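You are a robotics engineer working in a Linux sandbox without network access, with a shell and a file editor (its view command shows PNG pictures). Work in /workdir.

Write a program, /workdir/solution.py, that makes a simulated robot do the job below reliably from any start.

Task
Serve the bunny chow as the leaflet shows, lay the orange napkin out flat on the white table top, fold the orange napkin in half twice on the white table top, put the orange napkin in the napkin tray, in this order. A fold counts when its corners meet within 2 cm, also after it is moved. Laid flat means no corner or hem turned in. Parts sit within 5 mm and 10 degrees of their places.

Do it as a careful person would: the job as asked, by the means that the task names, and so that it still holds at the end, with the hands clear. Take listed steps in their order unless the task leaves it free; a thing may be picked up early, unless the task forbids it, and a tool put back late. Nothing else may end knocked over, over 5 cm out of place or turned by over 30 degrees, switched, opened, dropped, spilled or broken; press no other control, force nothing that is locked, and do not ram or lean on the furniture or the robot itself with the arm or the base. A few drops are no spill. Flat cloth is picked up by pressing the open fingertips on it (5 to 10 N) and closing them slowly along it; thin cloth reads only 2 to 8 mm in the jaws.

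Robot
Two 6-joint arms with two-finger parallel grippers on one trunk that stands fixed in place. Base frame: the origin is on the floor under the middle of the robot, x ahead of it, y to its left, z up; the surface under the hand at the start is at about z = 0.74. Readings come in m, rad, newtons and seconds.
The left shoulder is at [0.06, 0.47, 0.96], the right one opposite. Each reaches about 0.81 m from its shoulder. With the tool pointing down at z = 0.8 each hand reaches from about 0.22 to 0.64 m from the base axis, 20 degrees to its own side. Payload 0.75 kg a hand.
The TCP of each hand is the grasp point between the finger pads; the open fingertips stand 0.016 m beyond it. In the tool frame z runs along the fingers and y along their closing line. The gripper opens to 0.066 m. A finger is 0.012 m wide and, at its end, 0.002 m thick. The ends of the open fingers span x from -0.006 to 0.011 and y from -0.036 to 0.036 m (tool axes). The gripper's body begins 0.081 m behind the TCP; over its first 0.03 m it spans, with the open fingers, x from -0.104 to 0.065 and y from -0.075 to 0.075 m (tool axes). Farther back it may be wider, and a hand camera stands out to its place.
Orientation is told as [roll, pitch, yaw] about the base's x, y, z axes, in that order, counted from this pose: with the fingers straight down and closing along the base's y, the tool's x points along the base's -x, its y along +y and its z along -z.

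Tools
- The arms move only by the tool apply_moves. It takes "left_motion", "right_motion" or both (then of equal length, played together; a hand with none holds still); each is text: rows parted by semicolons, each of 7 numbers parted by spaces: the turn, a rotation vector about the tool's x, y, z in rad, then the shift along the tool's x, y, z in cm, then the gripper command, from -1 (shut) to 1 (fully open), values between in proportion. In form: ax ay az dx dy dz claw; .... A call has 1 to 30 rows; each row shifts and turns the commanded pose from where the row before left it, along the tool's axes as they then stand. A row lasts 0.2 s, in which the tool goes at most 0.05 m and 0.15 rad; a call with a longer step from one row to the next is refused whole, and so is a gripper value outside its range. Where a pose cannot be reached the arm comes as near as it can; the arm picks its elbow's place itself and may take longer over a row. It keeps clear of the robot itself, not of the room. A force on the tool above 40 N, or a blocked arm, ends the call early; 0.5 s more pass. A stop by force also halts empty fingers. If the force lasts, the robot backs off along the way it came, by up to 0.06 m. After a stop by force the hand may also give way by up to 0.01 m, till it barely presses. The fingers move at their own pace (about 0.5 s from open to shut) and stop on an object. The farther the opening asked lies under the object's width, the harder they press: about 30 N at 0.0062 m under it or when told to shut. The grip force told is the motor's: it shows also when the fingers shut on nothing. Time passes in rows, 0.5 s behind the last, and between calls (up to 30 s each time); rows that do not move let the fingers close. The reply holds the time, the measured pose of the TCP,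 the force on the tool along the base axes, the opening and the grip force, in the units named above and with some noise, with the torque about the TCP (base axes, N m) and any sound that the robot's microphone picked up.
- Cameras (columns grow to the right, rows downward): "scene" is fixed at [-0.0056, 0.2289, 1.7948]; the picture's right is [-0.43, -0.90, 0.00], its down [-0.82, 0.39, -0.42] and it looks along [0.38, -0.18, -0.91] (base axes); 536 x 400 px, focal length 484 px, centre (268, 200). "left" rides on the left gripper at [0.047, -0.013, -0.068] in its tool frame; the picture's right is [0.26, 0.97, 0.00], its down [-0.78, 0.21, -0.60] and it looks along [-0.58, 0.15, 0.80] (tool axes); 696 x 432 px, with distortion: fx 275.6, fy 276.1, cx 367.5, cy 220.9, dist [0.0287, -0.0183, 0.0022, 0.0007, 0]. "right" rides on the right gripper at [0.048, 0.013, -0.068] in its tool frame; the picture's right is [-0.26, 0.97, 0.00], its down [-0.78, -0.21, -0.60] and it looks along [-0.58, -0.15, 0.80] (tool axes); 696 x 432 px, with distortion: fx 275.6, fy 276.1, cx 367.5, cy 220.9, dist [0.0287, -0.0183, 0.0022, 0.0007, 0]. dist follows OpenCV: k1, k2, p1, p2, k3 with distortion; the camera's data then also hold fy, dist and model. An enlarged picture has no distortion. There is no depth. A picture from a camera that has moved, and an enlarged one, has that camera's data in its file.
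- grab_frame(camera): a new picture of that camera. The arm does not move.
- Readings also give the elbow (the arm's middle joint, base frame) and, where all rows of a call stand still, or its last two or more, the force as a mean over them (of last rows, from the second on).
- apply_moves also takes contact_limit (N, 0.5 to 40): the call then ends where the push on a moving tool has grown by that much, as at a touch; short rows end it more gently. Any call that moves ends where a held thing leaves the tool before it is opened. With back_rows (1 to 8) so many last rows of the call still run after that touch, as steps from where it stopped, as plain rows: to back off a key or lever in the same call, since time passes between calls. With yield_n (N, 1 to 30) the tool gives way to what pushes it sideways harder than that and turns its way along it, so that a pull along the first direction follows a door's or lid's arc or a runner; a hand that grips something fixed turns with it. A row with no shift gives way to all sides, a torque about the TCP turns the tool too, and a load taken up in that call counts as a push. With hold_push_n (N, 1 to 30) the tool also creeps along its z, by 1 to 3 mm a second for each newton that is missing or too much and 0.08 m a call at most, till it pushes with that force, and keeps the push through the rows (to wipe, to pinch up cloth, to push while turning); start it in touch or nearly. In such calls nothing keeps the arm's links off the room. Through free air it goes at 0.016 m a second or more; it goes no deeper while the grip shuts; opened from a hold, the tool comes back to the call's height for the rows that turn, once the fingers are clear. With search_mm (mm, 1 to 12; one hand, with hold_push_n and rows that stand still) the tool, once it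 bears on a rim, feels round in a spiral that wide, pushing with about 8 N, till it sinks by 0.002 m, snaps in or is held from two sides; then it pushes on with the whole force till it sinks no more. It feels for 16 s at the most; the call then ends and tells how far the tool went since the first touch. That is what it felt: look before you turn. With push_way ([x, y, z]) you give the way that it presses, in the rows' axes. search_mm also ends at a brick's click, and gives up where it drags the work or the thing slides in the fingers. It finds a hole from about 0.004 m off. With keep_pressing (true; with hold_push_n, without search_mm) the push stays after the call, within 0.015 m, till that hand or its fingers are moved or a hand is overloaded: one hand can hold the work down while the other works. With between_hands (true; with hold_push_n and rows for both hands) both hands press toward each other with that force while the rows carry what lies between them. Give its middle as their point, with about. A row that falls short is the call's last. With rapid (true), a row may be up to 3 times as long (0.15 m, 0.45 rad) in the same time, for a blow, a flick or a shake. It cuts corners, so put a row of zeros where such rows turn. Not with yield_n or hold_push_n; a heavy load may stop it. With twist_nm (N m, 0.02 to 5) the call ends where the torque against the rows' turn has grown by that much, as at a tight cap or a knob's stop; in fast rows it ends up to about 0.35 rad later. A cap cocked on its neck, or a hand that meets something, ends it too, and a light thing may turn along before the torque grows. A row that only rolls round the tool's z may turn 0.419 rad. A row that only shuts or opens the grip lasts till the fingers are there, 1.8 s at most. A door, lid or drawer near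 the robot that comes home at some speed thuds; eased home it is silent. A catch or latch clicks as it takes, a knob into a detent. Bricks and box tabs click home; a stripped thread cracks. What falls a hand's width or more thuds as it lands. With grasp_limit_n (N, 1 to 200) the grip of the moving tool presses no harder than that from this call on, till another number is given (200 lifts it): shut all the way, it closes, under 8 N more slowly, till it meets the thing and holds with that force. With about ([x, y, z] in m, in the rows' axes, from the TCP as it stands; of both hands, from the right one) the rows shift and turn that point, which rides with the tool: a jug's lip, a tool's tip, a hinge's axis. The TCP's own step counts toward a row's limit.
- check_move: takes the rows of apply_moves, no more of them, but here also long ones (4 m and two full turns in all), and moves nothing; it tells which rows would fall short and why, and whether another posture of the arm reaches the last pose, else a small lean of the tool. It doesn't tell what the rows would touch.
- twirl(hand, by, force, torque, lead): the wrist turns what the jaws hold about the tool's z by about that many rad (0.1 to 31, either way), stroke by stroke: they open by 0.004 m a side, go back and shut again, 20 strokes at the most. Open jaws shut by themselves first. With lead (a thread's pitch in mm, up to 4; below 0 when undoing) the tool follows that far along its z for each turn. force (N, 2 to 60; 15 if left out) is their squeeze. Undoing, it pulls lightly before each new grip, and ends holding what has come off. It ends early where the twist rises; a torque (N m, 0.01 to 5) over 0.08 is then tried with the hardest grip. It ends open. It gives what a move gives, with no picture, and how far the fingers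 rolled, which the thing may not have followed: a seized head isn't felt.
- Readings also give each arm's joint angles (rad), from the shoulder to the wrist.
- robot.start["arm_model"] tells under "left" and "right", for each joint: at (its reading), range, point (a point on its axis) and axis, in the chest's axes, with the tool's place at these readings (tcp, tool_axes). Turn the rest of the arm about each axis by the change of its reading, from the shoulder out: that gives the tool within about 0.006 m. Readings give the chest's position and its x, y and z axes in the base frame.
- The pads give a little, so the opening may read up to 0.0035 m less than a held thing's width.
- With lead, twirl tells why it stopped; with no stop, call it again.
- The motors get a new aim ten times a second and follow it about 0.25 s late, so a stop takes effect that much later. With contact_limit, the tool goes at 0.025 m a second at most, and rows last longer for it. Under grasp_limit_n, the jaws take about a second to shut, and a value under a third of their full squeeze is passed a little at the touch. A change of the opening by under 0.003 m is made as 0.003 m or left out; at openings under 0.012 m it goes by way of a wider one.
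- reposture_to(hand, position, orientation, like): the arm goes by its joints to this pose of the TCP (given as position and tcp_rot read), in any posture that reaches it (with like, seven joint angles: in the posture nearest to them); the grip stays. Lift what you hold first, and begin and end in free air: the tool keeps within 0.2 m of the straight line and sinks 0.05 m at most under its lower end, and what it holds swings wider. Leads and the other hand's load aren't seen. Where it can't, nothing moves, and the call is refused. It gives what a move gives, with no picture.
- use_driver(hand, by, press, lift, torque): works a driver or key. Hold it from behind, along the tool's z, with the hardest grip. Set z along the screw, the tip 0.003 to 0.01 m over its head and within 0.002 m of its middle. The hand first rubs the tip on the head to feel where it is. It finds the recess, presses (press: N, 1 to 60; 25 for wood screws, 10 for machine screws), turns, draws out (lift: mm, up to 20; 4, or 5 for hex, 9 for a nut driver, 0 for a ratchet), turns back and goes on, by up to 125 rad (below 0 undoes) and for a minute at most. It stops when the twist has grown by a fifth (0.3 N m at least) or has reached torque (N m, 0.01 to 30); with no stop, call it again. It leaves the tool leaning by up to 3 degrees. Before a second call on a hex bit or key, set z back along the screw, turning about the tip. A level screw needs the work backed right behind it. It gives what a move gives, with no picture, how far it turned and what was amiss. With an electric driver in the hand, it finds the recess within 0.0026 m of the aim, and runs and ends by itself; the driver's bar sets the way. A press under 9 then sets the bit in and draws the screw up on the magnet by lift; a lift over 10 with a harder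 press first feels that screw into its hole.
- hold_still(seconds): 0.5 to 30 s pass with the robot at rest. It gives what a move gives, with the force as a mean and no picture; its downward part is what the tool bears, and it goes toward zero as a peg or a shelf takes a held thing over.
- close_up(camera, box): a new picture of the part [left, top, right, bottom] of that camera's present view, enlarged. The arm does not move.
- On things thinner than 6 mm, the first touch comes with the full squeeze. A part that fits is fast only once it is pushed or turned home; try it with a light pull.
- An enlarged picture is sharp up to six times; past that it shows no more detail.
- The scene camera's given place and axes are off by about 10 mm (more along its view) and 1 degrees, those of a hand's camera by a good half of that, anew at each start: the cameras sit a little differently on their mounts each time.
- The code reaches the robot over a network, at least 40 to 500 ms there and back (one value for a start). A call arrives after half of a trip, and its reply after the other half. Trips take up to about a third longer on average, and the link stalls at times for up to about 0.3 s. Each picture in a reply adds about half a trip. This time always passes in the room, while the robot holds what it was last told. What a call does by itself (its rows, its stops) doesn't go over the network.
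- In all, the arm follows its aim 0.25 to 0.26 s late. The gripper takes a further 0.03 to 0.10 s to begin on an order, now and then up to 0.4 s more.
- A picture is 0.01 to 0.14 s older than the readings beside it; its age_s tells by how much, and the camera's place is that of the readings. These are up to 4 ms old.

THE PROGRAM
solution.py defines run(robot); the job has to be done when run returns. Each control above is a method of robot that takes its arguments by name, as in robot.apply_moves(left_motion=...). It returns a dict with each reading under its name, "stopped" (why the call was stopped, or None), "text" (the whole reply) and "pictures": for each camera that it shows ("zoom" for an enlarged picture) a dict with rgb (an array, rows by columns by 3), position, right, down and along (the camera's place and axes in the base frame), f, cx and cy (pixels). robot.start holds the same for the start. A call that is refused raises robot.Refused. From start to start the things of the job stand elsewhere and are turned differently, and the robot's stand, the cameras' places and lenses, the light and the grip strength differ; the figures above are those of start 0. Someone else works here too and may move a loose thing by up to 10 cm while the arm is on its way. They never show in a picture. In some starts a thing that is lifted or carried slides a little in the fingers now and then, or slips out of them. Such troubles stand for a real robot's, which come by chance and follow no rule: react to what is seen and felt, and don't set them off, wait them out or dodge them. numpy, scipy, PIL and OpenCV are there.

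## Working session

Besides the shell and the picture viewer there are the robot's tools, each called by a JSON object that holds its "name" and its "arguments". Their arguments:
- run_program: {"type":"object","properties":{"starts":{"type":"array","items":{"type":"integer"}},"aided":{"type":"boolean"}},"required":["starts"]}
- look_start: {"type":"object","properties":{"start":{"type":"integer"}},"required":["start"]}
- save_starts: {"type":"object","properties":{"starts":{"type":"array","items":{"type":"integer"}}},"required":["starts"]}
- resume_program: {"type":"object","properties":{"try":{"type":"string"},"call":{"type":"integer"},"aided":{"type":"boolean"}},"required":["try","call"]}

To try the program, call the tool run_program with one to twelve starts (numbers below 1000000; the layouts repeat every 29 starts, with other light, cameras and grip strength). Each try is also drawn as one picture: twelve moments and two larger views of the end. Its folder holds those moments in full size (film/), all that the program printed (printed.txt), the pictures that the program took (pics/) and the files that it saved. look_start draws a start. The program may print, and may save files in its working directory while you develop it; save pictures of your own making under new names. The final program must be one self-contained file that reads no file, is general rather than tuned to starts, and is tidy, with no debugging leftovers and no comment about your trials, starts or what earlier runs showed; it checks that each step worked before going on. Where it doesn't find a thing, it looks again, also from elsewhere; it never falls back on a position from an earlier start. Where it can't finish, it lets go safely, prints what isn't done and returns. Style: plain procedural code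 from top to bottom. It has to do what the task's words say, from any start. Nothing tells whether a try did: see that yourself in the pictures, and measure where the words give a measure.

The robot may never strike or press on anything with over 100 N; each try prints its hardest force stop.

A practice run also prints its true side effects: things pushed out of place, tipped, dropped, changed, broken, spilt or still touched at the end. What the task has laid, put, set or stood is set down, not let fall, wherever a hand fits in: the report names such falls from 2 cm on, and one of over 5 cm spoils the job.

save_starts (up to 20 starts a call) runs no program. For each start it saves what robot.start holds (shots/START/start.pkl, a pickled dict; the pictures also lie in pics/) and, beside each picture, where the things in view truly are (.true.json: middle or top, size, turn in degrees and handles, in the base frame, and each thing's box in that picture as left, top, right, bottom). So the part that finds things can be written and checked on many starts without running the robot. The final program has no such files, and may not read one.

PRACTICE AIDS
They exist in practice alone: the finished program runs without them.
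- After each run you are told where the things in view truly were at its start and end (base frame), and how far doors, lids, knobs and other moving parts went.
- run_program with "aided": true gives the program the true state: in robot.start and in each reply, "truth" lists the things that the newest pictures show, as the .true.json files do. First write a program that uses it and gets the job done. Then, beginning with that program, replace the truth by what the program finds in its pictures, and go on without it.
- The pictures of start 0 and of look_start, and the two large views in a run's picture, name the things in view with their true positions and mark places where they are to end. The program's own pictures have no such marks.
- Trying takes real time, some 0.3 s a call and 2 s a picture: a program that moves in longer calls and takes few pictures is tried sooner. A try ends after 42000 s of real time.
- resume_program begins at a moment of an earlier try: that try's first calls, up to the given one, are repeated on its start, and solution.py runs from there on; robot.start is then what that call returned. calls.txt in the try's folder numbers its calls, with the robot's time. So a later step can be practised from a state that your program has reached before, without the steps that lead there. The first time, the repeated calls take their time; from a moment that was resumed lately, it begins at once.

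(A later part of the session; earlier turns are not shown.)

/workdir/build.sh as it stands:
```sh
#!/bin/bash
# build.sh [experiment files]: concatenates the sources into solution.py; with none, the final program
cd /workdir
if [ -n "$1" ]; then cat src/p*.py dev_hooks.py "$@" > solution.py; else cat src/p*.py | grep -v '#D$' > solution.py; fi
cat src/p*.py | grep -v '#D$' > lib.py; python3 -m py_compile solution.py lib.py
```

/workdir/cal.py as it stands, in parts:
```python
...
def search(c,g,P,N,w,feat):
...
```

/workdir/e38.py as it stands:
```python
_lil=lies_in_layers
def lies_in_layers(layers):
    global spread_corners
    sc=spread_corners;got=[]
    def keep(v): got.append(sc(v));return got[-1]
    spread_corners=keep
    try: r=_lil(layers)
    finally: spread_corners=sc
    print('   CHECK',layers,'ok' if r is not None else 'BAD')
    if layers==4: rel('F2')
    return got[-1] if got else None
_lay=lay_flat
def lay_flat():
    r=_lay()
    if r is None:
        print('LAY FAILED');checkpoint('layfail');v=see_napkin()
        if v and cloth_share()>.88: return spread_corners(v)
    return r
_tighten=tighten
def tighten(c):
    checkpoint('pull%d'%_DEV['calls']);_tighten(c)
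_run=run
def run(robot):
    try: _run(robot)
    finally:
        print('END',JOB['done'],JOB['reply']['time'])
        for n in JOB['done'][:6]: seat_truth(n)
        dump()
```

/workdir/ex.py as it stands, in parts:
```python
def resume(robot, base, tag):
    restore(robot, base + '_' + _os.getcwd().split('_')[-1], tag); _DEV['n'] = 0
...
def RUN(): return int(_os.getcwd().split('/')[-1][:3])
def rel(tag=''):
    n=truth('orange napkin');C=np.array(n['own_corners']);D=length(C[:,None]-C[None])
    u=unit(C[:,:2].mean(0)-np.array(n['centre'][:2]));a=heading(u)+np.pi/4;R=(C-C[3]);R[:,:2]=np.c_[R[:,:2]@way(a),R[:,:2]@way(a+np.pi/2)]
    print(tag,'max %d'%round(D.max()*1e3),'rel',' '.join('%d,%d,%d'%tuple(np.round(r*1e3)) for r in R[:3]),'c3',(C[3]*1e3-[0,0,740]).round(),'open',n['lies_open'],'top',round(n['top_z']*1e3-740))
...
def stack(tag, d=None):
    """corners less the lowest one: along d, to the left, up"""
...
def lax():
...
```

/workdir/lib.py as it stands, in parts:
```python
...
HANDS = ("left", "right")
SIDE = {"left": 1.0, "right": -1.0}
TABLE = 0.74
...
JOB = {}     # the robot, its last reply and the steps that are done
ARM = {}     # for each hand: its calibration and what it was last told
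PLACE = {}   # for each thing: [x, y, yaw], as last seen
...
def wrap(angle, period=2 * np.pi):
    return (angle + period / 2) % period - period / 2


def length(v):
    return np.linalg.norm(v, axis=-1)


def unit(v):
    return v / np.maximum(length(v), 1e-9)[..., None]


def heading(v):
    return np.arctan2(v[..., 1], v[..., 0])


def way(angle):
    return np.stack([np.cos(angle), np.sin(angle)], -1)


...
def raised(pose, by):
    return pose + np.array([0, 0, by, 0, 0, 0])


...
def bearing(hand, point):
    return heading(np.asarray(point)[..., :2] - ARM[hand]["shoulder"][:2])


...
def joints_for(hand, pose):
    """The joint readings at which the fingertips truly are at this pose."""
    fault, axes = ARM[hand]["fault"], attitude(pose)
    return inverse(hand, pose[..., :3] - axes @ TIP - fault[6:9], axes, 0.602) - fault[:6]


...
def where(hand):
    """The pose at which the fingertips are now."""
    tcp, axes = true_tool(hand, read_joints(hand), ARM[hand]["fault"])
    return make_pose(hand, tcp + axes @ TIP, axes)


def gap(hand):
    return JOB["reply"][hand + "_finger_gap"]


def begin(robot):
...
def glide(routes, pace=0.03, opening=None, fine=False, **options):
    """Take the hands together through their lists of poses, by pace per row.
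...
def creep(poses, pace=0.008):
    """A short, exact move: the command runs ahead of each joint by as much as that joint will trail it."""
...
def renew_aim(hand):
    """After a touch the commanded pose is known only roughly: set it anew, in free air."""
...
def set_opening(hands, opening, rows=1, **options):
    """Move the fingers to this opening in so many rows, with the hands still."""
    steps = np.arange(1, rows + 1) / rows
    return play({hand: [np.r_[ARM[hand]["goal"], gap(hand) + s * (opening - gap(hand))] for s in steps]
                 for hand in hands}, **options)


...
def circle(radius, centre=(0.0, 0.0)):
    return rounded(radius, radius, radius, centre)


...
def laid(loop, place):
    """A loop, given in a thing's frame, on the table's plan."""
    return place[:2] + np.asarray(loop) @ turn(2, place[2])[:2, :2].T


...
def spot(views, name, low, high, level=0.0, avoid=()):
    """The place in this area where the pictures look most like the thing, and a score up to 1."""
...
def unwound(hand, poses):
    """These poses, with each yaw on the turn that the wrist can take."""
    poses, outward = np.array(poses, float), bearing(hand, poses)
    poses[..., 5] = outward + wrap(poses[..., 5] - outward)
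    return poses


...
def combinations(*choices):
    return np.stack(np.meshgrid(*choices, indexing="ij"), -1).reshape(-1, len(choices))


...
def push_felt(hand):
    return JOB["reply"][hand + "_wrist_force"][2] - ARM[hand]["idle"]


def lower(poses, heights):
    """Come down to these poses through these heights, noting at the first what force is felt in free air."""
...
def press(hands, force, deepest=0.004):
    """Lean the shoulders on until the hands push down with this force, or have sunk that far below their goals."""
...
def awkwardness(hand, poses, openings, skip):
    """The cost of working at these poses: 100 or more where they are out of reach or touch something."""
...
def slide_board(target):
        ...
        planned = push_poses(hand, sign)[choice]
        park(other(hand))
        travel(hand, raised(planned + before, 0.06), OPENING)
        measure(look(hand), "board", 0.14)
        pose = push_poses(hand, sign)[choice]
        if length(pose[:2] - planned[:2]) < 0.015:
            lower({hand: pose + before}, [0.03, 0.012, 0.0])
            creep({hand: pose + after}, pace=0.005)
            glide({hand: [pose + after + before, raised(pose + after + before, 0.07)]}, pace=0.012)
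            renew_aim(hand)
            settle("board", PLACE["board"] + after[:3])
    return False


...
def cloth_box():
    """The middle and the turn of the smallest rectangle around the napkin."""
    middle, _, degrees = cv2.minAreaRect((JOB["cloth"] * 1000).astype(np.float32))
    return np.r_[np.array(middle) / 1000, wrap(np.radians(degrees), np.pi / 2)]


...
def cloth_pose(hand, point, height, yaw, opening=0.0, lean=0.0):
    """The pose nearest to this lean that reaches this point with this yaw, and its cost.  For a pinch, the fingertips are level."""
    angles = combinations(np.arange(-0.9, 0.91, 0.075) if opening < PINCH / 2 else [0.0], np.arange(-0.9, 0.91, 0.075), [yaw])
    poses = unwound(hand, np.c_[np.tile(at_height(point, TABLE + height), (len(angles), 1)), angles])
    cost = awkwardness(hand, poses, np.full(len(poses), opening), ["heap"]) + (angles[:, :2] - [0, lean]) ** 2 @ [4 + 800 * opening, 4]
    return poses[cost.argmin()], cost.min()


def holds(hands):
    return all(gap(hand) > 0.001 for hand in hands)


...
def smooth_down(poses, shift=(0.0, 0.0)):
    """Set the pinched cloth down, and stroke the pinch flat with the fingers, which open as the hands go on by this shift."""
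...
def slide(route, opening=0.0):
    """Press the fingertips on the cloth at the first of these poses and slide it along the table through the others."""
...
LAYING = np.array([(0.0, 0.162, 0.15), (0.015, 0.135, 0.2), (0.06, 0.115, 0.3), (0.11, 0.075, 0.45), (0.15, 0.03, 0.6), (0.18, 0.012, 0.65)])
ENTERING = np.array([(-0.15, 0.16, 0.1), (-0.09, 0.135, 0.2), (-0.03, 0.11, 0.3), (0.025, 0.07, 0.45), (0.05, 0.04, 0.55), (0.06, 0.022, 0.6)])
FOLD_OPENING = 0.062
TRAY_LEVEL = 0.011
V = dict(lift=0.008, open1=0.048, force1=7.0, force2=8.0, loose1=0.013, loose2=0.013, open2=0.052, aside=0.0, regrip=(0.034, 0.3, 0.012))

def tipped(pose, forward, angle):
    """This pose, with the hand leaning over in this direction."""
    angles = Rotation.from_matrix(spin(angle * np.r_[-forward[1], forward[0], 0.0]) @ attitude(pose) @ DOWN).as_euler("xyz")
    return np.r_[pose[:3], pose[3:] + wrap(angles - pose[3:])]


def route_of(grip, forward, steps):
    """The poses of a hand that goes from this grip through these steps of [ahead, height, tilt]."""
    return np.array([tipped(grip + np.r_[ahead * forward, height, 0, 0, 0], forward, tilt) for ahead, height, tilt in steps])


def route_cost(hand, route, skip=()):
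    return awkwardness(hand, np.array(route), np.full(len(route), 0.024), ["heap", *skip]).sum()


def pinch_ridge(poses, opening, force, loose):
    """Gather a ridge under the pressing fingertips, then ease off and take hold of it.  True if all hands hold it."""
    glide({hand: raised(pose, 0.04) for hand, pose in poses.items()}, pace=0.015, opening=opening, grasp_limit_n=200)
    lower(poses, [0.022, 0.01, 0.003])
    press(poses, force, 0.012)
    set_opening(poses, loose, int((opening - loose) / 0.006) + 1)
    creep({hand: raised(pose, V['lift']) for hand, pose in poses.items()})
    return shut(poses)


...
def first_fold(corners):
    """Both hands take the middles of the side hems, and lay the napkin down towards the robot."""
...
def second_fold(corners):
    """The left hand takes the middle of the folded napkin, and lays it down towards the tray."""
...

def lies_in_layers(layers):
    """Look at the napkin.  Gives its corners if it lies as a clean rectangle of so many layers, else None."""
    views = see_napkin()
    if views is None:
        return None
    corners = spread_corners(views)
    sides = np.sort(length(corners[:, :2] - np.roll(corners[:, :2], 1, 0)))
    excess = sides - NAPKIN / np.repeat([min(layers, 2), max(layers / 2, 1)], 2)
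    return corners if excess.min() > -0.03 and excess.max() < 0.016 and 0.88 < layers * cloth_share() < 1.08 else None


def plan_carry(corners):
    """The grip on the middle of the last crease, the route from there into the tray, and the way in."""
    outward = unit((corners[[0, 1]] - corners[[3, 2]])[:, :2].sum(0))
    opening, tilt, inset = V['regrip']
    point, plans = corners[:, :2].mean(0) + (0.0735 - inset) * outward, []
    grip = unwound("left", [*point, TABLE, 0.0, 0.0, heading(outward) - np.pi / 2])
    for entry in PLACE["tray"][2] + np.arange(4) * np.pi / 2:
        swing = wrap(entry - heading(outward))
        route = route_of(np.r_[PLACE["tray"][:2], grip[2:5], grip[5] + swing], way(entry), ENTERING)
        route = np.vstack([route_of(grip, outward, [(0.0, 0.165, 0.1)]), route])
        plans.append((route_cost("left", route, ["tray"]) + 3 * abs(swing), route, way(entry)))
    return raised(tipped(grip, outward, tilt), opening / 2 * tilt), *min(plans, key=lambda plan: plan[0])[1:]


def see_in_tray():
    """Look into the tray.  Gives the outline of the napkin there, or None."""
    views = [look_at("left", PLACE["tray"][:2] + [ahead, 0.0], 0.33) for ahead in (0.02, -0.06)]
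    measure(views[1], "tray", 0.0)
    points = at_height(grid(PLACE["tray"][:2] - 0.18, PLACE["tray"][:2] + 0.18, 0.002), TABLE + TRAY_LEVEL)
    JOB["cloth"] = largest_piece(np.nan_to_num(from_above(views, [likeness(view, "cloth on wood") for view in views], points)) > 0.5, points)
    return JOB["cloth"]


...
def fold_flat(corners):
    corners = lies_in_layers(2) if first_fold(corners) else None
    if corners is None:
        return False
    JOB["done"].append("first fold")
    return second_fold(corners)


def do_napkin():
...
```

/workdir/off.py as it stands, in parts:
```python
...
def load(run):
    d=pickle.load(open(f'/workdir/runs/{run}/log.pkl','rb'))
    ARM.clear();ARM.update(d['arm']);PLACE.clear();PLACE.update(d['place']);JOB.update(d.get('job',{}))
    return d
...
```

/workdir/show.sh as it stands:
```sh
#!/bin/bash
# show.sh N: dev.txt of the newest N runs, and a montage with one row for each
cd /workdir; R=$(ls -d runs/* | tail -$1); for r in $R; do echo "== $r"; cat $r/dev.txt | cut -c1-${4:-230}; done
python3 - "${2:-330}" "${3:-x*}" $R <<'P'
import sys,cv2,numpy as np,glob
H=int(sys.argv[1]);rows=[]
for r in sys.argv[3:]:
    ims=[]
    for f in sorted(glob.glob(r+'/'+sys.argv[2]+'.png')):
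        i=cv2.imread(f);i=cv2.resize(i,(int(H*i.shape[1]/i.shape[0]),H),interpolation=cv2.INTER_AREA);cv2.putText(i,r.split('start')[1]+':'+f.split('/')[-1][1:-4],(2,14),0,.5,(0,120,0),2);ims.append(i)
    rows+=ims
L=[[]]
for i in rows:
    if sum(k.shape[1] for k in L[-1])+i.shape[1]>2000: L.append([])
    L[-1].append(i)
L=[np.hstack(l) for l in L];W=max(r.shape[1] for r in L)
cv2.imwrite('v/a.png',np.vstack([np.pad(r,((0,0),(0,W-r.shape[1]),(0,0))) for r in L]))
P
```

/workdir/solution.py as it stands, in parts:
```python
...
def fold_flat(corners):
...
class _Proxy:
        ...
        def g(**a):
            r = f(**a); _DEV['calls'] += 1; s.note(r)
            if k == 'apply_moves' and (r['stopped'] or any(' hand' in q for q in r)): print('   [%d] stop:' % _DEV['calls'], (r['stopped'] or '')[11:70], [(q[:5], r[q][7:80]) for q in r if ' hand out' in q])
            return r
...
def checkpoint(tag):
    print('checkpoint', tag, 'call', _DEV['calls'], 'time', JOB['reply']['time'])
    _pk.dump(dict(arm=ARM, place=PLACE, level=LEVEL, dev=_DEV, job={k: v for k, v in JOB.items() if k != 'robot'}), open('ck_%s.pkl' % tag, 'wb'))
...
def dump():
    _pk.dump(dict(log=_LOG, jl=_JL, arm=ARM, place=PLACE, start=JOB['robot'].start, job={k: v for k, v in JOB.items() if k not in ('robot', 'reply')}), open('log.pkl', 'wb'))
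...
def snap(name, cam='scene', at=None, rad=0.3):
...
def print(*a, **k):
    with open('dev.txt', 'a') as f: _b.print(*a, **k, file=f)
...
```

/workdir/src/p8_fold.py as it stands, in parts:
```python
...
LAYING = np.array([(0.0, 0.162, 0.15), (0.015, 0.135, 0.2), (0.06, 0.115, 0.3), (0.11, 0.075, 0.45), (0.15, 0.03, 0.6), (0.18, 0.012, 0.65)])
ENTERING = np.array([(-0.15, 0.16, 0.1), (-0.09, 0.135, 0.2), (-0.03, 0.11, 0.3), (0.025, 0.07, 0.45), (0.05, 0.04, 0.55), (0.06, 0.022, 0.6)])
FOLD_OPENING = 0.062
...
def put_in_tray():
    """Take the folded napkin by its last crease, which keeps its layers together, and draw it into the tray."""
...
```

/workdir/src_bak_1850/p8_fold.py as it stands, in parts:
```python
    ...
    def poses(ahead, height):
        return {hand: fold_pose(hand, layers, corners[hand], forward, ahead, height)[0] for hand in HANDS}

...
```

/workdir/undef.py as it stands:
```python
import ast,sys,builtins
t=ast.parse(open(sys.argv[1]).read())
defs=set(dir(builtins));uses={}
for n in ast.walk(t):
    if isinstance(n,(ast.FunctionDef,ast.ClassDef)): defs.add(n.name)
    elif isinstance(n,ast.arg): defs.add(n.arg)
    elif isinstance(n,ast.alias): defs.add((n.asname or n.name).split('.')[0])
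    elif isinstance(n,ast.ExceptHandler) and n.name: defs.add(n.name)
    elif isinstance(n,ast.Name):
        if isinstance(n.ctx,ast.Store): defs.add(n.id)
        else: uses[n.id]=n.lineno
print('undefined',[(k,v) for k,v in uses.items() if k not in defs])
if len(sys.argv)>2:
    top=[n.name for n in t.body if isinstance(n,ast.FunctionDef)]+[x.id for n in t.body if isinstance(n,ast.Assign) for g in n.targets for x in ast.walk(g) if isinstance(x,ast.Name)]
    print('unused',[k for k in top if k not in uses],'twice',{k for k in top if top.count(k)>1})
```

```bash
cd /workdir && cp -r src src_bak_2320 && python3 - <<'E'
s=open('src/p8_fold.py').read()
a=s.index('def pinch_ridge');b=s.index('def lies_in_layers')
s=s[:a]+'''def ease_off(hands, height):
    """Raise the pressing fingertips by this much, in small steps."""
    floors = {hand: where(hand)[2] for hand in hands}
    creep({hand: raised(where(hand), height) for hand in hands})
    for _ in range(6):
        low = [hand for hand in hands if where(hand)[2] < floors[hand] + height - 0.001]
        if not low:
            break
        glide({hand: raised(ARM[hand]["goal"], 0.003) for hand in low}, pace=0.002, fine=True)
    print('   lift', [round((where(h)[2] - floors[h]) * 1e3) for h in hands], _, end='')  #D


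def pinch_ridge(poses, opening, force, loose, lift):
    """Gather a ridge under the pressing fingertips, then ease off and take hold of it.  True if all hands hold it."""
    glide({hand: raised(pose, 0.04) for hand, pose in poses.items()}, pace=0.015, opening=opening, grasp_limit_n=200)
    lower(poses, [0.022, 0.01, 0.003])
    press(poses, force, 0.012)
    print('   touch', *[(str(((where(h) - poses[h]) * 1e3).round()[:3].astype(int)) + ' %.0fN %.0f' % (push_felt(h), gap(h) * 1e3)) for h in poses], end='')  #D
    t0 = JOB['reply']['time']  #D
    set_opening(poses, loose, int((opening - loose) / 0.006) + 1)
    print(' %.1fs' % (JOB['reply']['time'] - t0), [gap(h) for h in poses], end='')  #D
    stack('   gathered')  #D
    ease_off(poses, lift)
    return shut(poses)


def shut(hands):
    t0 = JOB['reply']['time']  #D
    set_opening(hands, 0.0)
    print(' %.1fs' % (JOB['reply']['time'] - t0), 'gap', [(gap(h), round(JOB['reply'][h + '_grasp_force'])) for h in hands], end='')  #D
    return holds(hands)


def lay_down(routes, forward):
    """Draw the hanging napkin down along these routes, let go of its crease and slip the fingers off it."""
    glide({hand: route[:2] for hand, route in routes.items()}, pace=0.015)
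    stack('   hang'); snap('hang', at=np.mean([where(h)[:3] for h in routes], 0) - [0, 0, .07], rad=.2)  #D
    glide({hand: route[2:4] for hand, route in routes.items()}, pace=0.015)
    glide({hand: route[4:] for hand, route in routes.items()}, pace=0.012)
    stack('   low %s %s' % ([round((where(h)[2] - TABLE) * 1e3) for h in routes], [gap(h) for h in routes]))  #D
    set_opening(routes, 0.02, 2)
    glide({hand: route_of(route[-1], forward, LEAVING) for hand, route in routes.items()}, pace=0.012)
    for hand in routes:
        renew_aim(hand)
    stack('   off')  #D
    JOB["cloth"] = np.mean([route[-1, :2] for route in routes.values()], 0) - 0.055 * forward + circle(0.1)


def fold(corners, layers):
    """Both hands take the middles of the napkin's sides, lift it, and lay it down towards the robot."""
    ends = np.array([corners[[1, 0], :2], corners[[2, 3], :2]])
    points = {hand: laid([length(far - near) / 2, -SIDE[hand] * 0.018], np.r_[near, heading(far - near)]) for hand, (near, far) in zip(HANDS, ends)}
    span, yaw = length(points["left"] - points["right"]), heading((ends[:, 1] - ends[:, 0]).sum(0))
    side, lean = (1, -0.15) if layers == 1 else (-1, V['lean2'])
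    grips, routes, hang = {}, {}, np.array([0.53, np.clip(corners[:, 1].mean(), -0.02, JOB["spot"][1])])
    for hand in HANDS:
        across = -side * SIDE[hand] * np.pi / 2
        grips[hand] = unwound(hand, [*points[hand], TABLE, 0.0, lean, yaw + across])
        over = unwound(hand, [*(hang + [0.0, SIDE[hand] * span / 2]), TABLE, 0.0, lean, across])
        routes[hand] = np.vstack([raised(grips[hand], LAYING[0, 1]), route_of(over, way(np.pi), LAYING)])
    stack('FOLD %d %s' % (layers, -way(yaw).round(2)), -way(yaw))  #D
    print('   cost', [round(route_cost(h, [grips[h], *routes[h]])) for h in routes], *[g.round(2) for g in grips.values()])  #D
    hover(grips)
    held = pinch_ridge(grips, *V['pinch%d' % layers])
    stack('   pinched')  #D
    if not held:
        smooth_down(grips)
        return False
    lay_down(routes, way(np.pi))
    return True


def turn_strip():
    """Turn the once folded napkin a quarter round on the table, its crease to the left, with a fingertip of each hand."""
    start, end = cloth_box(), np.r_[JOB["spot"][0], min(JOB["spot"][1], 0.0), -np.pi / 2]
    places = np.linspace(start, end, 7)
    slide([{hand: cloth_pose(hand, laid([0.0, SIDE[hand] * 0.12], place), 0.0, place[2] + np.pi / 2)[0] for hand in HANDS} for place in places])
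    JOB["cloth"] = end[:2] + circle(0.1)


'''+s[b:]
s=s.replace('''FOLD_OPENING = 0.062
''','''LEAVING = np.array([(0.018, 0.02, -0.1), (0.02, 0.06, -0.4)])
''')
a=s.index('V = dict(');b=s.index('\n',a)
s=s[:a]+"V = dict(pinch1=(0.046, 7.0, 0.013, 0.005), pinch2=(0.052, 8.0, 0.014, 0.003), lean2=0.22, regrip=(0.034, 0.3, 0.012))"+s[b:]
a=s.index('def plan_carry');b=s.index('def see_in_tray')
s=s[:a]+'''def plan_carry(corners):
    """The grip on the middle of the last crease, the route from there into the tray, and the way in."""
    outward = unit((corners[[1, 2]] - corners[[0, 3]])[:, :2].sum(0))
    opening, tilt, inset = V['regrip']
    point, plans = corners[:, :2].mean(0) + (0.0735 - inset) * outward, []
    for across, entry in combinations([-np.pi / 2, np.pi / 2], PLACE["tray"][2] + np.arange(4) * np.pi / 2):
        grip, swing = unwound("left", [*point, TABLE, 0.0, 0.0, heading(outward) + across]), wrap(entry - heading(outward))
        route = route_of(np.r_[PLACE["tray"][:2], grip[2:5], grip[5] + swing], way(entry), ENTERING)
        route = np.vstack([route_of(grip, outward, [(0.0, 0.165, 0.1)]), route])
        grip = raised(tipped(grip, outward, tilt), opening / 2 * tilt)
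        twist = np.abs(route[:, 5] - bearing("left", route)).max()
        plans.append((route_cost("left", [grip, *route], ["tray"]) + 2 * abs(swing) + twist + 100 * (twist > 2.8), grip, route, way(entry)))
    print('   carry costs', [round(p[0]) for p in plans], PLACE['tray'])  #D
    return min(plans, key=lambda plan: plan[0])[1:]


'''+s[b:]
open('src/p8_fold.py','w').write(s)
s=open('src/p9_run.py').read()
s=s.replace('''    corners = lies_in_layers(2) if first_fold(corners) else None
    if corners is None:
        return False
    JOB["done"].append("first fold")
    JOB['Q'] = corners; checkpoint('f1')  #D
    return second_fold(corners)
''','''    if not fold(corners, 1) or lies_in_layers(2) is None:
        return False
    JOB["done"].append("first fold")
    checkpoint('f1')  #D
    turn_strip()
    corners = lies_in_layers(2)
    JOB['Q'] = corners; checkpoint('turned')  #D
    return corners is not None and fold(corners, 2)
''')
open('src/p9_run.py','w').write(s)
s=open('src/p6_board.py').read()
s=s.replace('''            glide({hand: [pose + after + before, raised(pose + after + before, 0.07)]}, pace=0.012)
''','''            creep({hand: raised(pose + after + before, 0.008)})
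            glide({hand: raised(pose + after + before, 0.07)}, pace=0.012, fine=True)
''')
open('src/p6_board.py','w').write(s)
E
cat > costs.py <<'E'
import glob,re,pickle,json,sys
exec(open('lib.py').read())
np.set_printoptions(precision=2,suppress=True,linewidth=200)
class R: start=pickle.load(open('shots/0/start.pkl','rb'))
begin(R)
seen={}
for f in sorted(glob.glob('/workdir/runs/*/dev.txt')):
    t=open(f).read();m=re.search(r'NAPKIN spot \[(.*?)\] (\S+) \[(.*?)\] \[(.*?)\]',t)
    if m: seen[int(f.split('start')[1].split('/')[0])%29]=[np.array(g.split(),float) for g in m.groups()]
got={}
def hover(g): got['g']=g
def pinch_ridge(*a): return True
def lay_down(r,f):
    got['c']=[[int(c) for c in awkwardness(h,np.array([got['g'][h],*r[h],*route_of(r[h][-1],f,LEAVING)]),np.full(10,.024),['heap'])] for h in r];got['end']=np.mean([x[-1,:2] for x in r.values()],0)
def sq(c,a,b): return np.array([c+[a,b],c+[-a,b],c+[-a,-b],c+[a,-b]])
def sh(c): return '/'.join(' '.join(str(x) if x else '.' for x in r) for r in c)
if __name__=='__main__':
  for k in sorted(seen):
    spot,edge,PLACE['leaflet'],PLACE['tray']=seen[k];JOB['spot']=spot
    fold(sq(spot+[.01,0],.147,.147),1);o='%2d spot %s leaf %.2f F1 %s'%(k,spot,PLACE['leaflet'][0],sh(got['c']))
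    fold(sq(np.r_[spot[0],min(spot[1],0)],.147,.073),2);o+=' F2 %s'%sh(got['c'])
    grip,route,entry=plan_carry(sq(got['end']+[.07,0],.07,.07))
    print(o,'grip',round(route_cost('left',[grip])),grip[5].round(1),'entry',entry,sh([awkwardness('left',route,np.full(len(route),.024),['heap','tray']).astype(int)]))
E
./build.sh ex.py e38.py && python3 undef.py solution.py && python3 costs.py
```

```text
undefined []
 0 spot [0.42 0.03] leaf 0.61 F1 . . . . . . . . . ./. . . . . . . . . . F2 . . 2 . . . 2 . 2 ./. . 2 . . . 2 . 2 . grip 0 -1.6 entry [ 0.22 -0.98] . . . . . . .
 1 spot [0.42 0.03] leaf 0.67 F1 . . . . . . . . . ./. . . . . . . . . . F2 . . 2 . . . 2 . 2 ./. . 2 . . . 2 . 2 . grip 0 -1.6 entry [ 0.03 -1.  ] . . . . . . .
 2 spot [0.42 0.03] leaf 0.61 F1 . . . . . . . . . ./. . . . . . . . . . F2 . . 2 . . . 2 . 2 ./. . 2 . . . 2 . 2 . grip 0 -1.6 entry [ 0.2  -0.98] . . . . . . .
 3 spot [0.37 0.03] leaf 0.55 F1 . . . . . . . . . ./. . . . . . . . . . F2 . . 2 . . . 2 . 2 ./. . 2 . . . 2 . 2 . grip 0 -1.6 entry [-0.47 -0.89] . . . . . . .
 4 spot [0.42 0.03] leaf 0.62 F1 . . . . . . . . . ./. . . . . . . . . . F2 . . 2 . . . 2 . 2 ./. . 2 . . . 2 . 2 . grip 0 -1.6 entry [-0.96 -0.3 ] . . . . . . .
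 5 spot [0.42 0.03] leaf 0.66 F1 . . . . . . . . . ./. . . . . . . . . . F2 . . 2 . . . 2 . 2 ./. . 2 . . . 2 . 2 . grip 0 -1.6 entry [-0.54 -0.84] . . . . . . .
 6 spot [0.47 0.03] leaf 0.71 F1 . . . . . . . . . ./. . . . . . . . . . F2 . . 2 . . . 2 . 2 ./. . 2 . . . 2 . 2 . grip 0 -1.6 entry [-0.08 -1.  ] . . . . . . .
 7 spot [0.42 0.03] leaf 0.61 F1 . . . . . . . . . ./. . . . . . . . . . F2 . . 2 . . . 2 . 2 ./. . 2 . . . 2 . 2 . grip 0 -1.6 entry [ 0.33 -0.94] . . . . . . .
 9 spot [0.36 0.02] leaf 0.54 F1 . . . . . . . . . ./. . . . . . . . . . F2 . . 2 . . . 2 . 2 ./. . 2 . . . 2 . 2 . grip 0 -1.6 entry [-0.16 -0.99] . . . . . . .
10 spot [0.42 0.03] leaf 0.65 F1 . . . . . . . . . ./. . . . . . . . . . F2 . . 2 . . . 2 . 2 ./. . 2 . . . 2 . 2 . grip 0 -1.6 entry [-0.05 -1.  ] . . . . . . .
11 spot [0.42 0.03] leaf 0.66 F1 . . . . . . . . . ./. . . . . . . . . . F2 . . 2 . . . 2 . 2 ./. . 2 . . . 2 . 2 . grip 0 -1.6 entry [-0.03 -1.  ] . . . . . . .
12 spot [ 0.42 -0.01] leaf 0.65 F1 . . . . . . . . . ./. . . . . . . . . . F2 . . 2 . . . 2 . 2 ./. . . . . . 2 . 2 . grip 0 -1.6 entry [-0.27 -0.96] . . . . . . .
13 spot [0.4  0.01] leaf 0.59 F1 . . . . . . . . . ./. . . . . . . . . . F2 . . 2 . . . 2 . 2 ./. . 2 . . . 2 . 2 . grip 0 -1.6 entry [-0.03 -1.  ] . . . . . . .
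14 spot [0.42 0.03] leaf 0.67 F1 . . . . . . . . . ./. . . . . . . . . . F2 . . 2 . . . 2 . 2 ./. . 2 . . . 2 . 2 . grip 0 -1.6 entry [-0.4  -0.92] . . . . . . .
15 spot [0.39 0.03] leaf 0.58 F1 . . . . . . . . . ./. . . . . . . . . . F2 . . 2 . . . 2 . 2 ./. . 2 . . . 2 . 2 . grip 0 -1.6 entry [-0.31 -0.95] . . . . . . .
16 spot [0.41 0.03] leaf 0.59 F1 . . . . . . . . . ./. . . . . . . . . . F2 . . 2 . . . 2 . 2 ./. . 2 . . . 2 . 2 . grip 0 -1.6 entry [ 0.14 -0.99] . . . . . . .
17 spot [0.42 0.03] leaf 0.63 F1 . . . . . . . . . ./. . . . . . . . . . F2 . . 2 . . . 2 . 2 ./. . 2 . . . 2 . 2 . grip 0 -1.6 entry [-0.22 -0.97] . . . . . . .
18 spot [0.42 0.03] leaf 0.62 F1 . . . . . . . . . ./. . . . . . . . . . F2 . . 2 . . . 2 . 2 ./. . 2 . . . 2 . 2 . grip 0 -1.6 entry [-0.06 -1.  ] . . . . . . .
19 spot [0.42 0.03] leaf 0.66 F1 . . . . . . . . . ./. . . . . . . . . . F2 . . 2 . . . 2 . 2 ./. . 2 . . . 2 . 2 . grip 0 -1.6 entry [ 0.19 -0.98] . . . . . . .
20 spot [0.42 0.03] leaf 0.61 F1 . . . . . . . . . ./. . . . . . . . . . F2 . . 2 . . . 2 . 2 ./. . 2 . . . 2 . 2 . grip 0 -1.6 entry [-0.86 -0.5 ] . . . . . . .
21 spot [0.42 0.03] leaf 0.62 F1 . . . . . . . . . ./. . . . . . . . . . F2 . . 2 . . . 2 . 2 ./. . 2 . . . 2 . 2 . grip 0 -1.6 entry [-0.47 -0.88] . . . . . . .
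22 spot [0.41 0.03] leaf 0.60 F1 . . . . . . . . . ./. . . . . . . . . . F2 . . 2 . . . 2 . 2 ./. . 2 . . . 2 . 2 . grip 0 -1.6 entry [-0.03 -1.  ] . . . . . . .
23 spot [0.41 0.03] leaf 0.59 F1 . . . . . . . . . ./. . . . . . . . . . F2 . . 2 . . . 2 . 2 ./. . 2 . . . 2 . 2 . grip 0 -1.6 entry [-0.35 -0.94] . . . . . . .
24 spot [0.41 0.02] leaf 0.59 F1 . . . . . . . . . ./. . . . . . . . . . F2 . . 2 . . . 2 . 2 ./. . 2 . . . 2 . 2 . grip 0 -1.6 entry [-0.8 -0.6] . . . . . . .
25 spot [0.42 0.03] leaf 0.60 F1 . . . . . . . . . ./. . . . . . . . . . F2 . . 2 . . . 2 . 2 ./. . 2 . . . 2 . 2 . grip 0 -1.6 entry [-0.92 -0.39] . . . . . . .
26 spot [0.42 0.03] leaf 0.62 F1 . . . . . . . . . ./. . . . . . . . . . F2 . . 2 . . . 2 . 2 ./. . 2 . . . 2 . 2 . grip 0 -1.6 entry [ 0.04 -1.  ] . . . . . . .
27 spot [0.38 0.03] leaf 0.56 F1 . . . . . . . . . ./. . . . . . . . . . F2 . . 2 . . . 2 . 2 ./. . 2 . . . 2 . 2 . grip 0 -1.6 entry [ 0.17 -0.98] . . . . . . .
28 spot [0.38 0.03] leaf 0.56 F1 . . . . . . . . . ./. . . . . . . . . . F2 . . 2 . . . 2 . 2 ./. . 2 . . . 2 . 2 . grip 0 -1.6 entry [-0.17 -0.99] . . . . . . .
```

```bash
cd /workdir && python3 - <<'E'
s=open('src/p8_fold.py').read()
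s=s.replace('''        twist = np.abs(route[:, 5] - bearing("left", route)).max()
        plans.append((route_cost("left", [grip, *route], ["tray"]) + 2 * abs(swing) + twist + 100 * (twist > 2.8), grip, route, way(entry)))
''','''        wound = np.abs(route[:, 5] - bearing("left", route)).max() > 2.8
        plans.append((route_cost("left", [grip, *route], ["tray"]) + 100 * wound + 20 * length(route[1, :2] - point), grip, route, way(entry)))
''')
s=s.replace("[(0.0, 0.165, 0.1)]), route])","[(0.0, 0.18, 0.1)]), route])").replace("ENTERING = np.array([(-0.15, 0.16, 0.1), (-0.09, 0.135, 0.2)","ENTERING = np.array([(-0.15, 0.175, 0.1), (-0.09, 0.145, 0.2)")
s=s.replace('''    grips, routes, hang = {}, {}, np.array([0.53, np.clip(corners[:, 1].mean(), -0.02, JOB["spot"][1])])
''','''    grips, routes, hang = {}, {}, np.array([np.clip(JOB["spot"][0] + 0.15, 0.515, 0.53), np.clip(corners[:, 1].mean(), -0.02, JOB["spot"][1])])
''')
open('src/p8_fold.py','w').write(s)
E
cat > e43.py <<'E'
def run(robot):
    resume(robot,'111','flat');lax()
    try:
        if fold_flat(JOB['Q']):
            rel('F2');checkpoint('f2');put_in_tray()
    finally: dump()
E
./build.sh ex.py e43.py && python3 undef.py solution.py && python3 costs.py | cut -c1-30,100-
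```

```text
undefined []
 0 spot [0.42 0.03] leaf 0.61  2 . . . 2 . 2 . grip 1 1.6 entry [-0.22  0.98] . . . . . . .
 1 spot [0.42 0.03] leaf 0.67  2 . . . 2 . 2 . grip 1 1.6 entry [-0.03  1.  ] . . . . . . .
 2 spot [0.42 0.03] leaf 0.61  2 . . . 2 . 2 . grip 1 1.6 entry [-0.2   0.98] . . . . . . .
 3 spot [0.37 0.03] leaf 0.55  . . . . 2 . . . grip 0 -1.6 entry [ 0.89 -0.47] . . . . . . .
 4 spot [0.42 0.03] leaf 0.62  2 . . . 2 . 2 . grip 1 1.6 entry [-0.3   0.96] . . . . . . .
 5 spot [0.42 0.03] leaf 0.66  2 . . . 2 . 2 . grip 1 1.6 entry [0.54 0.84] . . . . . . .
 6 spot [0.47 0.03] leaf 0.71  2 . . . 2 . 2 . grip 1 1.6 entry [0.08 1.  ] . . . . . . .
 7 spot [0.42 0.03] leaf 0.61  2 . . . 2 . 2 . grip 1 1.6 entry [-0.33  0.94] . . . . . . .
 9 spot [0.36 0.02] leaf 0.54  . . . . 2 . . . grip 0 -1.6 entry [ 0.99 -0.16] . . . . . . .
10 spot [0.42 0.03] leaf 0.65  2 . . . 2 . 2 . grip 1 1.6 entry [0.05 1.  ] . . . . . . .
11 spot [0.42 0.03] leaf 0.66  2 . . . 2 . 2 . grip 1 1.6 entry [0.03 1.  ] . . . . . . .
12 spot [ 0.42 -0.01] leaf 0.6 . . . . . 2 . 2 . grip 1 1.6 entry [0.27 0.96] . . . . . . .
13 spot [0.4  0.01] leaf 0.59  2 . . . 2 . 2 . grip 1 1.6 entry [0.03 1.  ] . . . . . . .
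14 spot [0.42 0.03] leaf 0.67  2 . . . 2 . 2 . grip 1 1.6 entry [0.4  0.92] . . . . . . .
15 spot [0.39 0.03] leaf 0.58  2 . . . 2 . 2 . grip 1 1.6 entry [0.31 0.95] . . . . . . .
16 spot [0.41 0.03] leaf 0.59  2 . . . 2 . 2 . grip 1 1.6 entry [-0.14  0.99] . . . . . . .
17 spot [0.42 0.03] leaf 0.63  2 . . . 2 . 2 . grip 1 1.6 entry [0.22 0.97] . . . . . . .
18 spot [0.42 0.03] leaf 0.62  2 . . . 2 . 2 . grip 1 1.6 entry [0.06 1.  ] . . . . . . .
19 spot [0.42 0.03] leaf 0.66  2 . . . 2 . 2 . grip 1 1.6 entry [-0.19  0.98] . . . . . . .
20 spot [0.42 0.03] leaf 0.61  2 . . . 2 . 2 . grip 1 1.6 entry [-0.5   0.86] . . . . . . .
21 spot [0.42 0.03] leaf 0.62  2 . . . 2 . 2 . grip 1 1.6 entry [0.47 0.88] . . . . . . .
22 spot [0.41 0.03] leaf 0.60  2 . . . 2 . 2 . grip 1 1.6 entry [0.03 1.  ] . . . . . . .
23 spot [0.41 0.03] leaf 0.59  2 . . . 2 . 2 . grip 1 1.6 entry [0.35 0.94] . . . . . . .
24 spot [0.41 0.02] leaf 0.59  2 . . . 2 . 2 . grip 1 1.6 entry [-0.6  0.8] . . . . . . .
25 spot [0.42 0.03] leaf 0.60  2 . . . 2 . 2 . grip 1 1.6 entry [-0.39  0.92] . . . . . . .
26 spot [0.42 0.03] leaf 0.62  2 . . . 2 . 2 . grip 1 1.6 entry [-0.04  1.  ] . . . . . . .
27 spot [0.38 0.03] leaf 0.56  2 . . . 2 . 2 . grip 1 1.6 entry [-0.17  0.98] . . . . . . .
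28 spot [0.38 0.03] leaf 0.56  2 . . . 2 . 2 . grip 1 1.6 entry [0.17 0.99] . . . . . . .
```

{"name": "resume_program", "arguments": {"try": "111_start14", "call": 325, "aided": true}}

```text
start 14: the program ran to its end; ended at 705 s after 104 calls; force stops 0; side effects: none; picture: runs/122_start14/film.png
truly, at the start (base frame, m): serving board middle [0.342, -0.11, 0.748], turned -89.0 degrees; curry-filled loaf middle [0.513, -0.287, 0.77], turned -31.0 degrees; bread plug middle [0.606, -0.083, 0.752], turned 174.0 degrees; sambal spoon middle [0.574, 0.01, 0.746], turned -164.0 degrees; carrot sambal dish middle [0.433, -0.435, 0.756], turned -149.0 degrees; chutney dish middle [0.612, -0.211, 0.756], turned -106.0 degrees; raita dish middle [0.633, -0.367, 0.756], turned -51.0 degrees; orange napkin middle [0.487, 0.172, 0.758], its own corners [[0.466, 0.178, 0.74], [0.434, 0.091, 0.757], [0.5, 0.05, 0.741], [0.572, 0.255, 0.741]], 31% lying open; white table top top [0.556, 0.04, 0.74], turned -90.0 degrees; tray top [0.516, 0.475, 0.745], turned -113.0 degrees
truly, at the end (base frame, m): serving board middle [0.362, -0.278, 0.748], turned -85.0 degrees; curry-filled loaf middle [0.355, -0.216, 0.779], turned 95.0 degrees; bread plug middle [0.355, -0.215, 0.812], turned -85.0 degrees; sambal spoon middle [0.311, -0.321, 0.755], turned -83.0 degrees; carrot sambal dish middle [0.413, -0.285, 0.765], turned 125.0 degrees; chutney dish middle [0.418, -0.349, 0.765], turned -126.0 degrees; raita dish middle [0.361, -0.322, 0.765], turned -51.0 degrees; orange napkin middle [0.513, 0.476, 0.752], its own corners [[0.606, 0.516, 0.746], [0.599, 0.523, 0.745], [0.581, 0.512, 0.747], [0.61, 0.488, 0.746]], 26% lying open; white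 table top top [0.556, 0.04, 0.74], turned -90.0 degrees; tray top [0.513, 0.472, 0.745], turned -113.0 degrees; napkin tray middle [0.513, 0.472, 0.754], turned -113.0 degrees
```

```bash
cd /workdir; ./show.sh 1 300
```

```text
== runs/122_start14
FOLD 1 [-1.   -0.01] 2>1: -286,-2,0 3>0: -292,-5,0 | z 1 top 8 
   cost [0, 0] [ 0.44  0.16  0.74  0.   -0.15 -1.56] [ 0.45 -0.1   0.74  0.   -0.15  1.58]
   touch [ 1 -2  3] 7N 46 [1 0 3] 8N 46 3.0s [0.0115, 0.0135]   gathered 2>1: -254,2,0 3>0: -253,1,0 | z 1 top 25 
   lift [5, 7] 4 1.0s gap [(0.002, 33), (0.0018, 33)]   pinched 2>1: -258,5,0 3>0: -259,0,0 | z 1 top 23 
   hang 2>1: -18,9,7 3>0: -1,2,-4 | z 11 top 166 
   low [11, 11] [0.0018, 0.0018] 2>1: 7,8,0 3>0: -9,7,0 | z 1 top 21 
   off 2>1: 8,8,0 3>0: -10,6,0 | z 1 top 16 
L2 share 0.477 [0.5  0.75 0.74 0.53] [-5. -3. -6.  0.] 471,187,1 487,-107,1 479,-115,1 481,181,1 open 0.5 top 16 d01,12,23,30,02,13 [294, 11, 296, 12, 302, 288]
checkpoint f1 call 357 time 548.3
L2 share 0.481 [0.71 0.8  0.64 0.43] [-7. -3. -4.  3.] 575,-47,1 282,-79,1 274,-72,1 569,-57,1 open 0.51 top 15 d01,12,23,30,02,13 [295, 11, 295, 12, 302, 288]
checkpoint turned call 379 time 596.0
FOLD 2 [-1.   -0.05] 1>2: -8,7,0 0>2: -302,-9,0 3>2: -295,1,0 | z 1 top 15 max 302
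   cost [5, 6] [0.42 0.06 0.74 0.   0.22 1.62] [ 0.42 -0.05  0.74  0.    0.22 -1.52]
   touch [ 0 -1  4] 7N 52 [2 2 4] 7N 52 2.6s [0.0145, 0.0147]   gathered 1>2: -3,4,0 0>2: -278,-15,0 3>2: -265,-2,0 | z 1 top 21 max 279
   lift [3, 2] 4 1.1s gap [(0.0025, 33), (0.0018, 33)]   pinched 1>2: 2,2,-1 0>2: -279,-15,-1 3>2: -265,4,-1 | z 2 top 34 max 282
   hang 1>2: 20,-31,-16 0>2: 15,-30,-16 3>2: -22,6,4 | z 17 top 180 max 60
   [398] stop:  [('left ', 'row 9: joint 6 at its end (1 is at the shoulder); short by 0.004 m and 0.')]
   low [46, 42] [0.0025, 0.0018] 1>2: -2,-32,-3 0>2: -7,-21,-3 3>2: -15,4,-3 | z 4 top 69 max 38
   [400] stop:  [('left ', 'row 2: joint 6 at its end (1 is at the shoulder); short by 0.011 m and 0.')]
   off 1>2: -4,-32,-4 0>2: -9,-20,-3 3>2: -16,4,-3 | z 4 top 50 max 38
F2 max 38 rel -4,24,0 -9,37,-1 -15,5,3 c3 [516. -42.   1.] open 0.26 top 50
checkpoint f2 call 401 time 642.4
L4 share 0.255 [0.56 0.   0.71 0.  ] [-5. -4. -3. -3.] 508,-19,1 502,-7,0 500,-39,4 516,-42,1 open 0.27 top 41 d01,12,23,30,02,13 [13, 32, 17, 24, 22, 38]
   carry costs [407, 610, 913, 1111, 508, 612, 213, 811] [0.5236 0.4721 1.1641]
   astride 1>2: -4,-32,-4 0>2: -9,-20,-3 3>2: -15,4,-3 | z 4 top 40 max 37
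 1.4s gap [(0.004, 33)]   gripped 1>2: -1,-31,-3 0>2: -10,-18,-3 3>2: -7,2,-3 | z 4 top 37 max 34
   hang 1>2: -4,-20,-4 0>2: -18,-10,-12 3>2: -31,-30,1 | z 32 top 180 max 43
   low [20] [0.002] 1>2: -19,-10,-1 0>2: -25,-3,0 3>2: -28,26,0 | z 6 top 32 max 38
   off 1>2: -19,-10,-2 0>2: -25,-3,-1 3>2: -28,26,-1 | z 7 top 32 max 38
TRAY max 38 rel 24,15,0 28,24,-1 10,36,1 c3 [610. 488.   6.] open 0.26 top 32
   in tray [ 0.004 -0.003] 7.0 0.084
```

View /workdir/v/a.png

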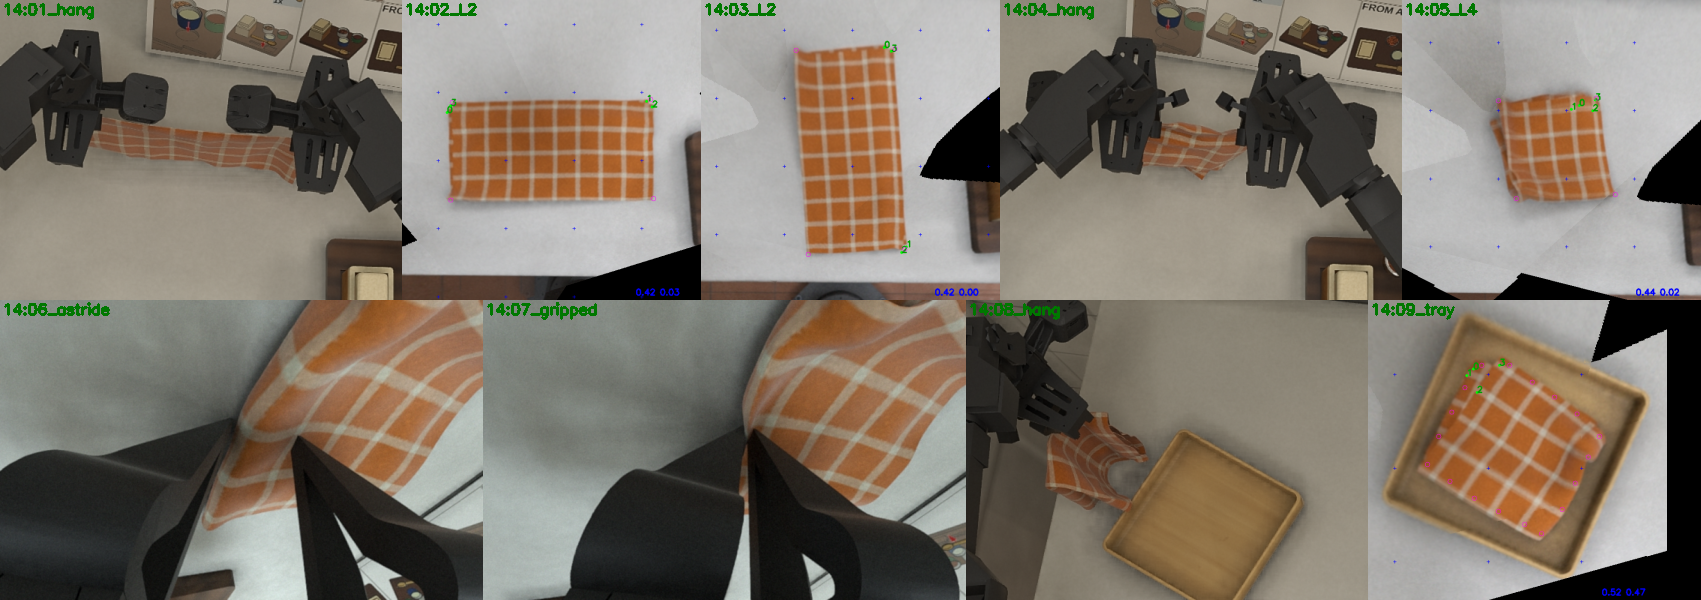

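```bash
cd /workdir && python3 - <<'E'
exec(open('costs.py').read().split("if __name__")[0])
print(R.start['arm_model']['left']['range'])
for lean in (0.0,.1,.22,.35):
    over=unwound('left',[.53,.055,TABLE,0,lean,np.pi/2]);r=route_of(over,way(np.pi),LAYING);r=np.vstack([r,route_of(r[-1],way(np.pi),LEAVING)])
    print(lean,joints_for('left',r)[[0,3,4,5,6,7]][:,3:].round(2).tolist())
import pickle
d=pickle.load(open('runs/122_start14/log.pkl','rb'))
for j in d['jl']:
    if j['call']in(397,398): print(j['hand'],j['cmd'][-1],j['q'])
E
```

```text
[[-3.05433, 3.05433], [-1.81514, 1.22173], [0.0, 0.0], [0.03491, 3.10669], [-3.05433, 3.05433], [-1.8326, 2.19911], [-3.05433, 3.05433]]
0.0 [[0.1, 1.6, -2.32], [0.51, 0.85, -2.87], [0.86, 0.73, 2.96], [0.99, 0.74, 2.74], [0.79, 0.75, 2.93], [0.28, 0.91, -2.82]]
0.1 [[0.02, 1.53, -2.29], [0.48, 0.7, -2.85], [0.95, 0.59, 2.88], [1.13, 0.61, 2.62], [0.88, 0.61, 2.85], [0.24, 0.77, -2.78]]
0.22 [[-0.08, 1.34, -2.24], [0.44, 0.53, -2.79], [1.13, 0.43, 2.72], [1.38, 0.48, 2.4], [1.06, 0.45, 2.7], [0.17, 0.59, -2.7]]
0.35 [[-0.21, 1.16, -2.15], [0.32, 0.34, -2.65], [1.54, 0.28, 2.35], [1.83, 0.38, 1.99], [1.45, 0.3, 2.34], [0.02, 0.41, -2.53]]
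left [-0.81  0.63  1.32  0.11  0.87 -2.4 ] [-0.81  0.66  1.32  0.1   0.88 -2.39]
right [ 0.83  0.64  1.3  -0.09  0.83  2.37] [ 0.83  0.69  1.28 -0.08  0.85  2.36]
left [-1.15  0.64  1.89  1.41  0.51  2.4 ] [-0.98  0.59  1.73  0.71  0.49 -3.05]
right [ 1.17  0.65  1.87 -1.37  0.47 -2.45] [ 1.01  0.61  1.71 -0.71  0.46  3.06]
```

```bash
cd /workdir && python3 - <<'E'
s=open('src/p8_fold.py').read()
s=s.replace('''    side, lean = (1, -0.15) if layers == 1 else (-1, V['lean2'])
''','''    side, lean, tilt = (1, -0.15, 1.0) if layers == 1 else (-1, V['lean2'], V['tilt2'])
''')
s=s.replace("route_of(over, way(np.pi), LAYING)])","route_of(over, way(np.pi), LAYING * [1, 1, tilt])])")
s=s.replace("lean2=0.22,","lean2=0.15, tilt2=0.6,").replace("LEAVING = np.array([(0.018, 0.02, -0.1), (0.02, 0.06, -0.4)])","LEAVING = np.array([(0.016, 0.02, -0.08), (0.018, 0.06, -0.35)])")
open('src/p8_fold.py','w').write(s)
E
cat > e44.py <<'E'
def run(robot):
    resume(robot,'122','turned');lax()
    V['pinch2']=[(.064,8,.014,.002),(.064,13,.014,.002),(.056,13,.012,.001)][(RUN()-123)%3];print(V)
    try: fold(JOB['Q'],2);rel('F2');checkpoint('f2');lies_in_layers(4)
    finally: dump()
E
./build.sh ex.py e44.py && python3 undef.py solution.py && python3 - <<'E'
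exec(open('/workdir/costs.py').read().split("if __name__")[0])
for lean in (.1,.15,.22):
  for t in (.5,.6,.7):
    over=unwound('left',[.515,.035,TABLE,0,lean,np.pi/2]);r=route_of(over,way(np.pi),LAYING*[1,1,t]);r=np.vstack([r,route_of(r[-1],way(np.pi),LEAVING)])
    print(lean,t,joints_for('left',r)[:,5].round(2).tolist(),joints_for('left',r)[:,4].min().round(2))
E
```

```text
undefined []
0.1 0.5 [-2.32, -2.34, -2.42, -2.58, -2.81, -2.97, -2.85, -2.53] 0.64
0.1 0.6 [-2.32, -2.35, -2.44, -2.63, -2.92, -3.1, -2.96, -2.58] 0.62
0.1 0.7 [-2.32, -2.35, -2.46, -2.69, -3.03, 3.05, -3.08, -2.65] 0.61
0.15 0.5 [-2.31, -2.32, -2.4, -2.55, -2.79, -2.96, -2.82, -2.49] 0.56
0.15 0.6 [-2.31, -2.33, -2.41, -2.6, -2.9, -3.11, -2.95, -2.55] 0.54
0.15 0.7 [-2.31, -2.33, -2.43, -2.66, -3.03, 3.02, -3.08, -2.61] 0.53
0.22 0.5 [-2.29, -2.28, -2.35, -2.49, -2.74, -2.94, -2.78, -2.43] 0.45
0.22 0.6 [-2.28, -2.29, -2.36, -2.55, -2.88, -3.12, -2.93, -2.49] 0.43
0.22 0.7 [-2.28, -2.29, -2.38, -2.61, -3.03, 2.96, -3.09, -2.56] 0.43
```

```bash
cd /workdir && sed -i 's/tilt2=0.6,/tilt2=0.48,/' src/p8_fold.py && ./build.sh ex.py e44.py && python3 undef.py solution.py
```

```text
undefined []
```

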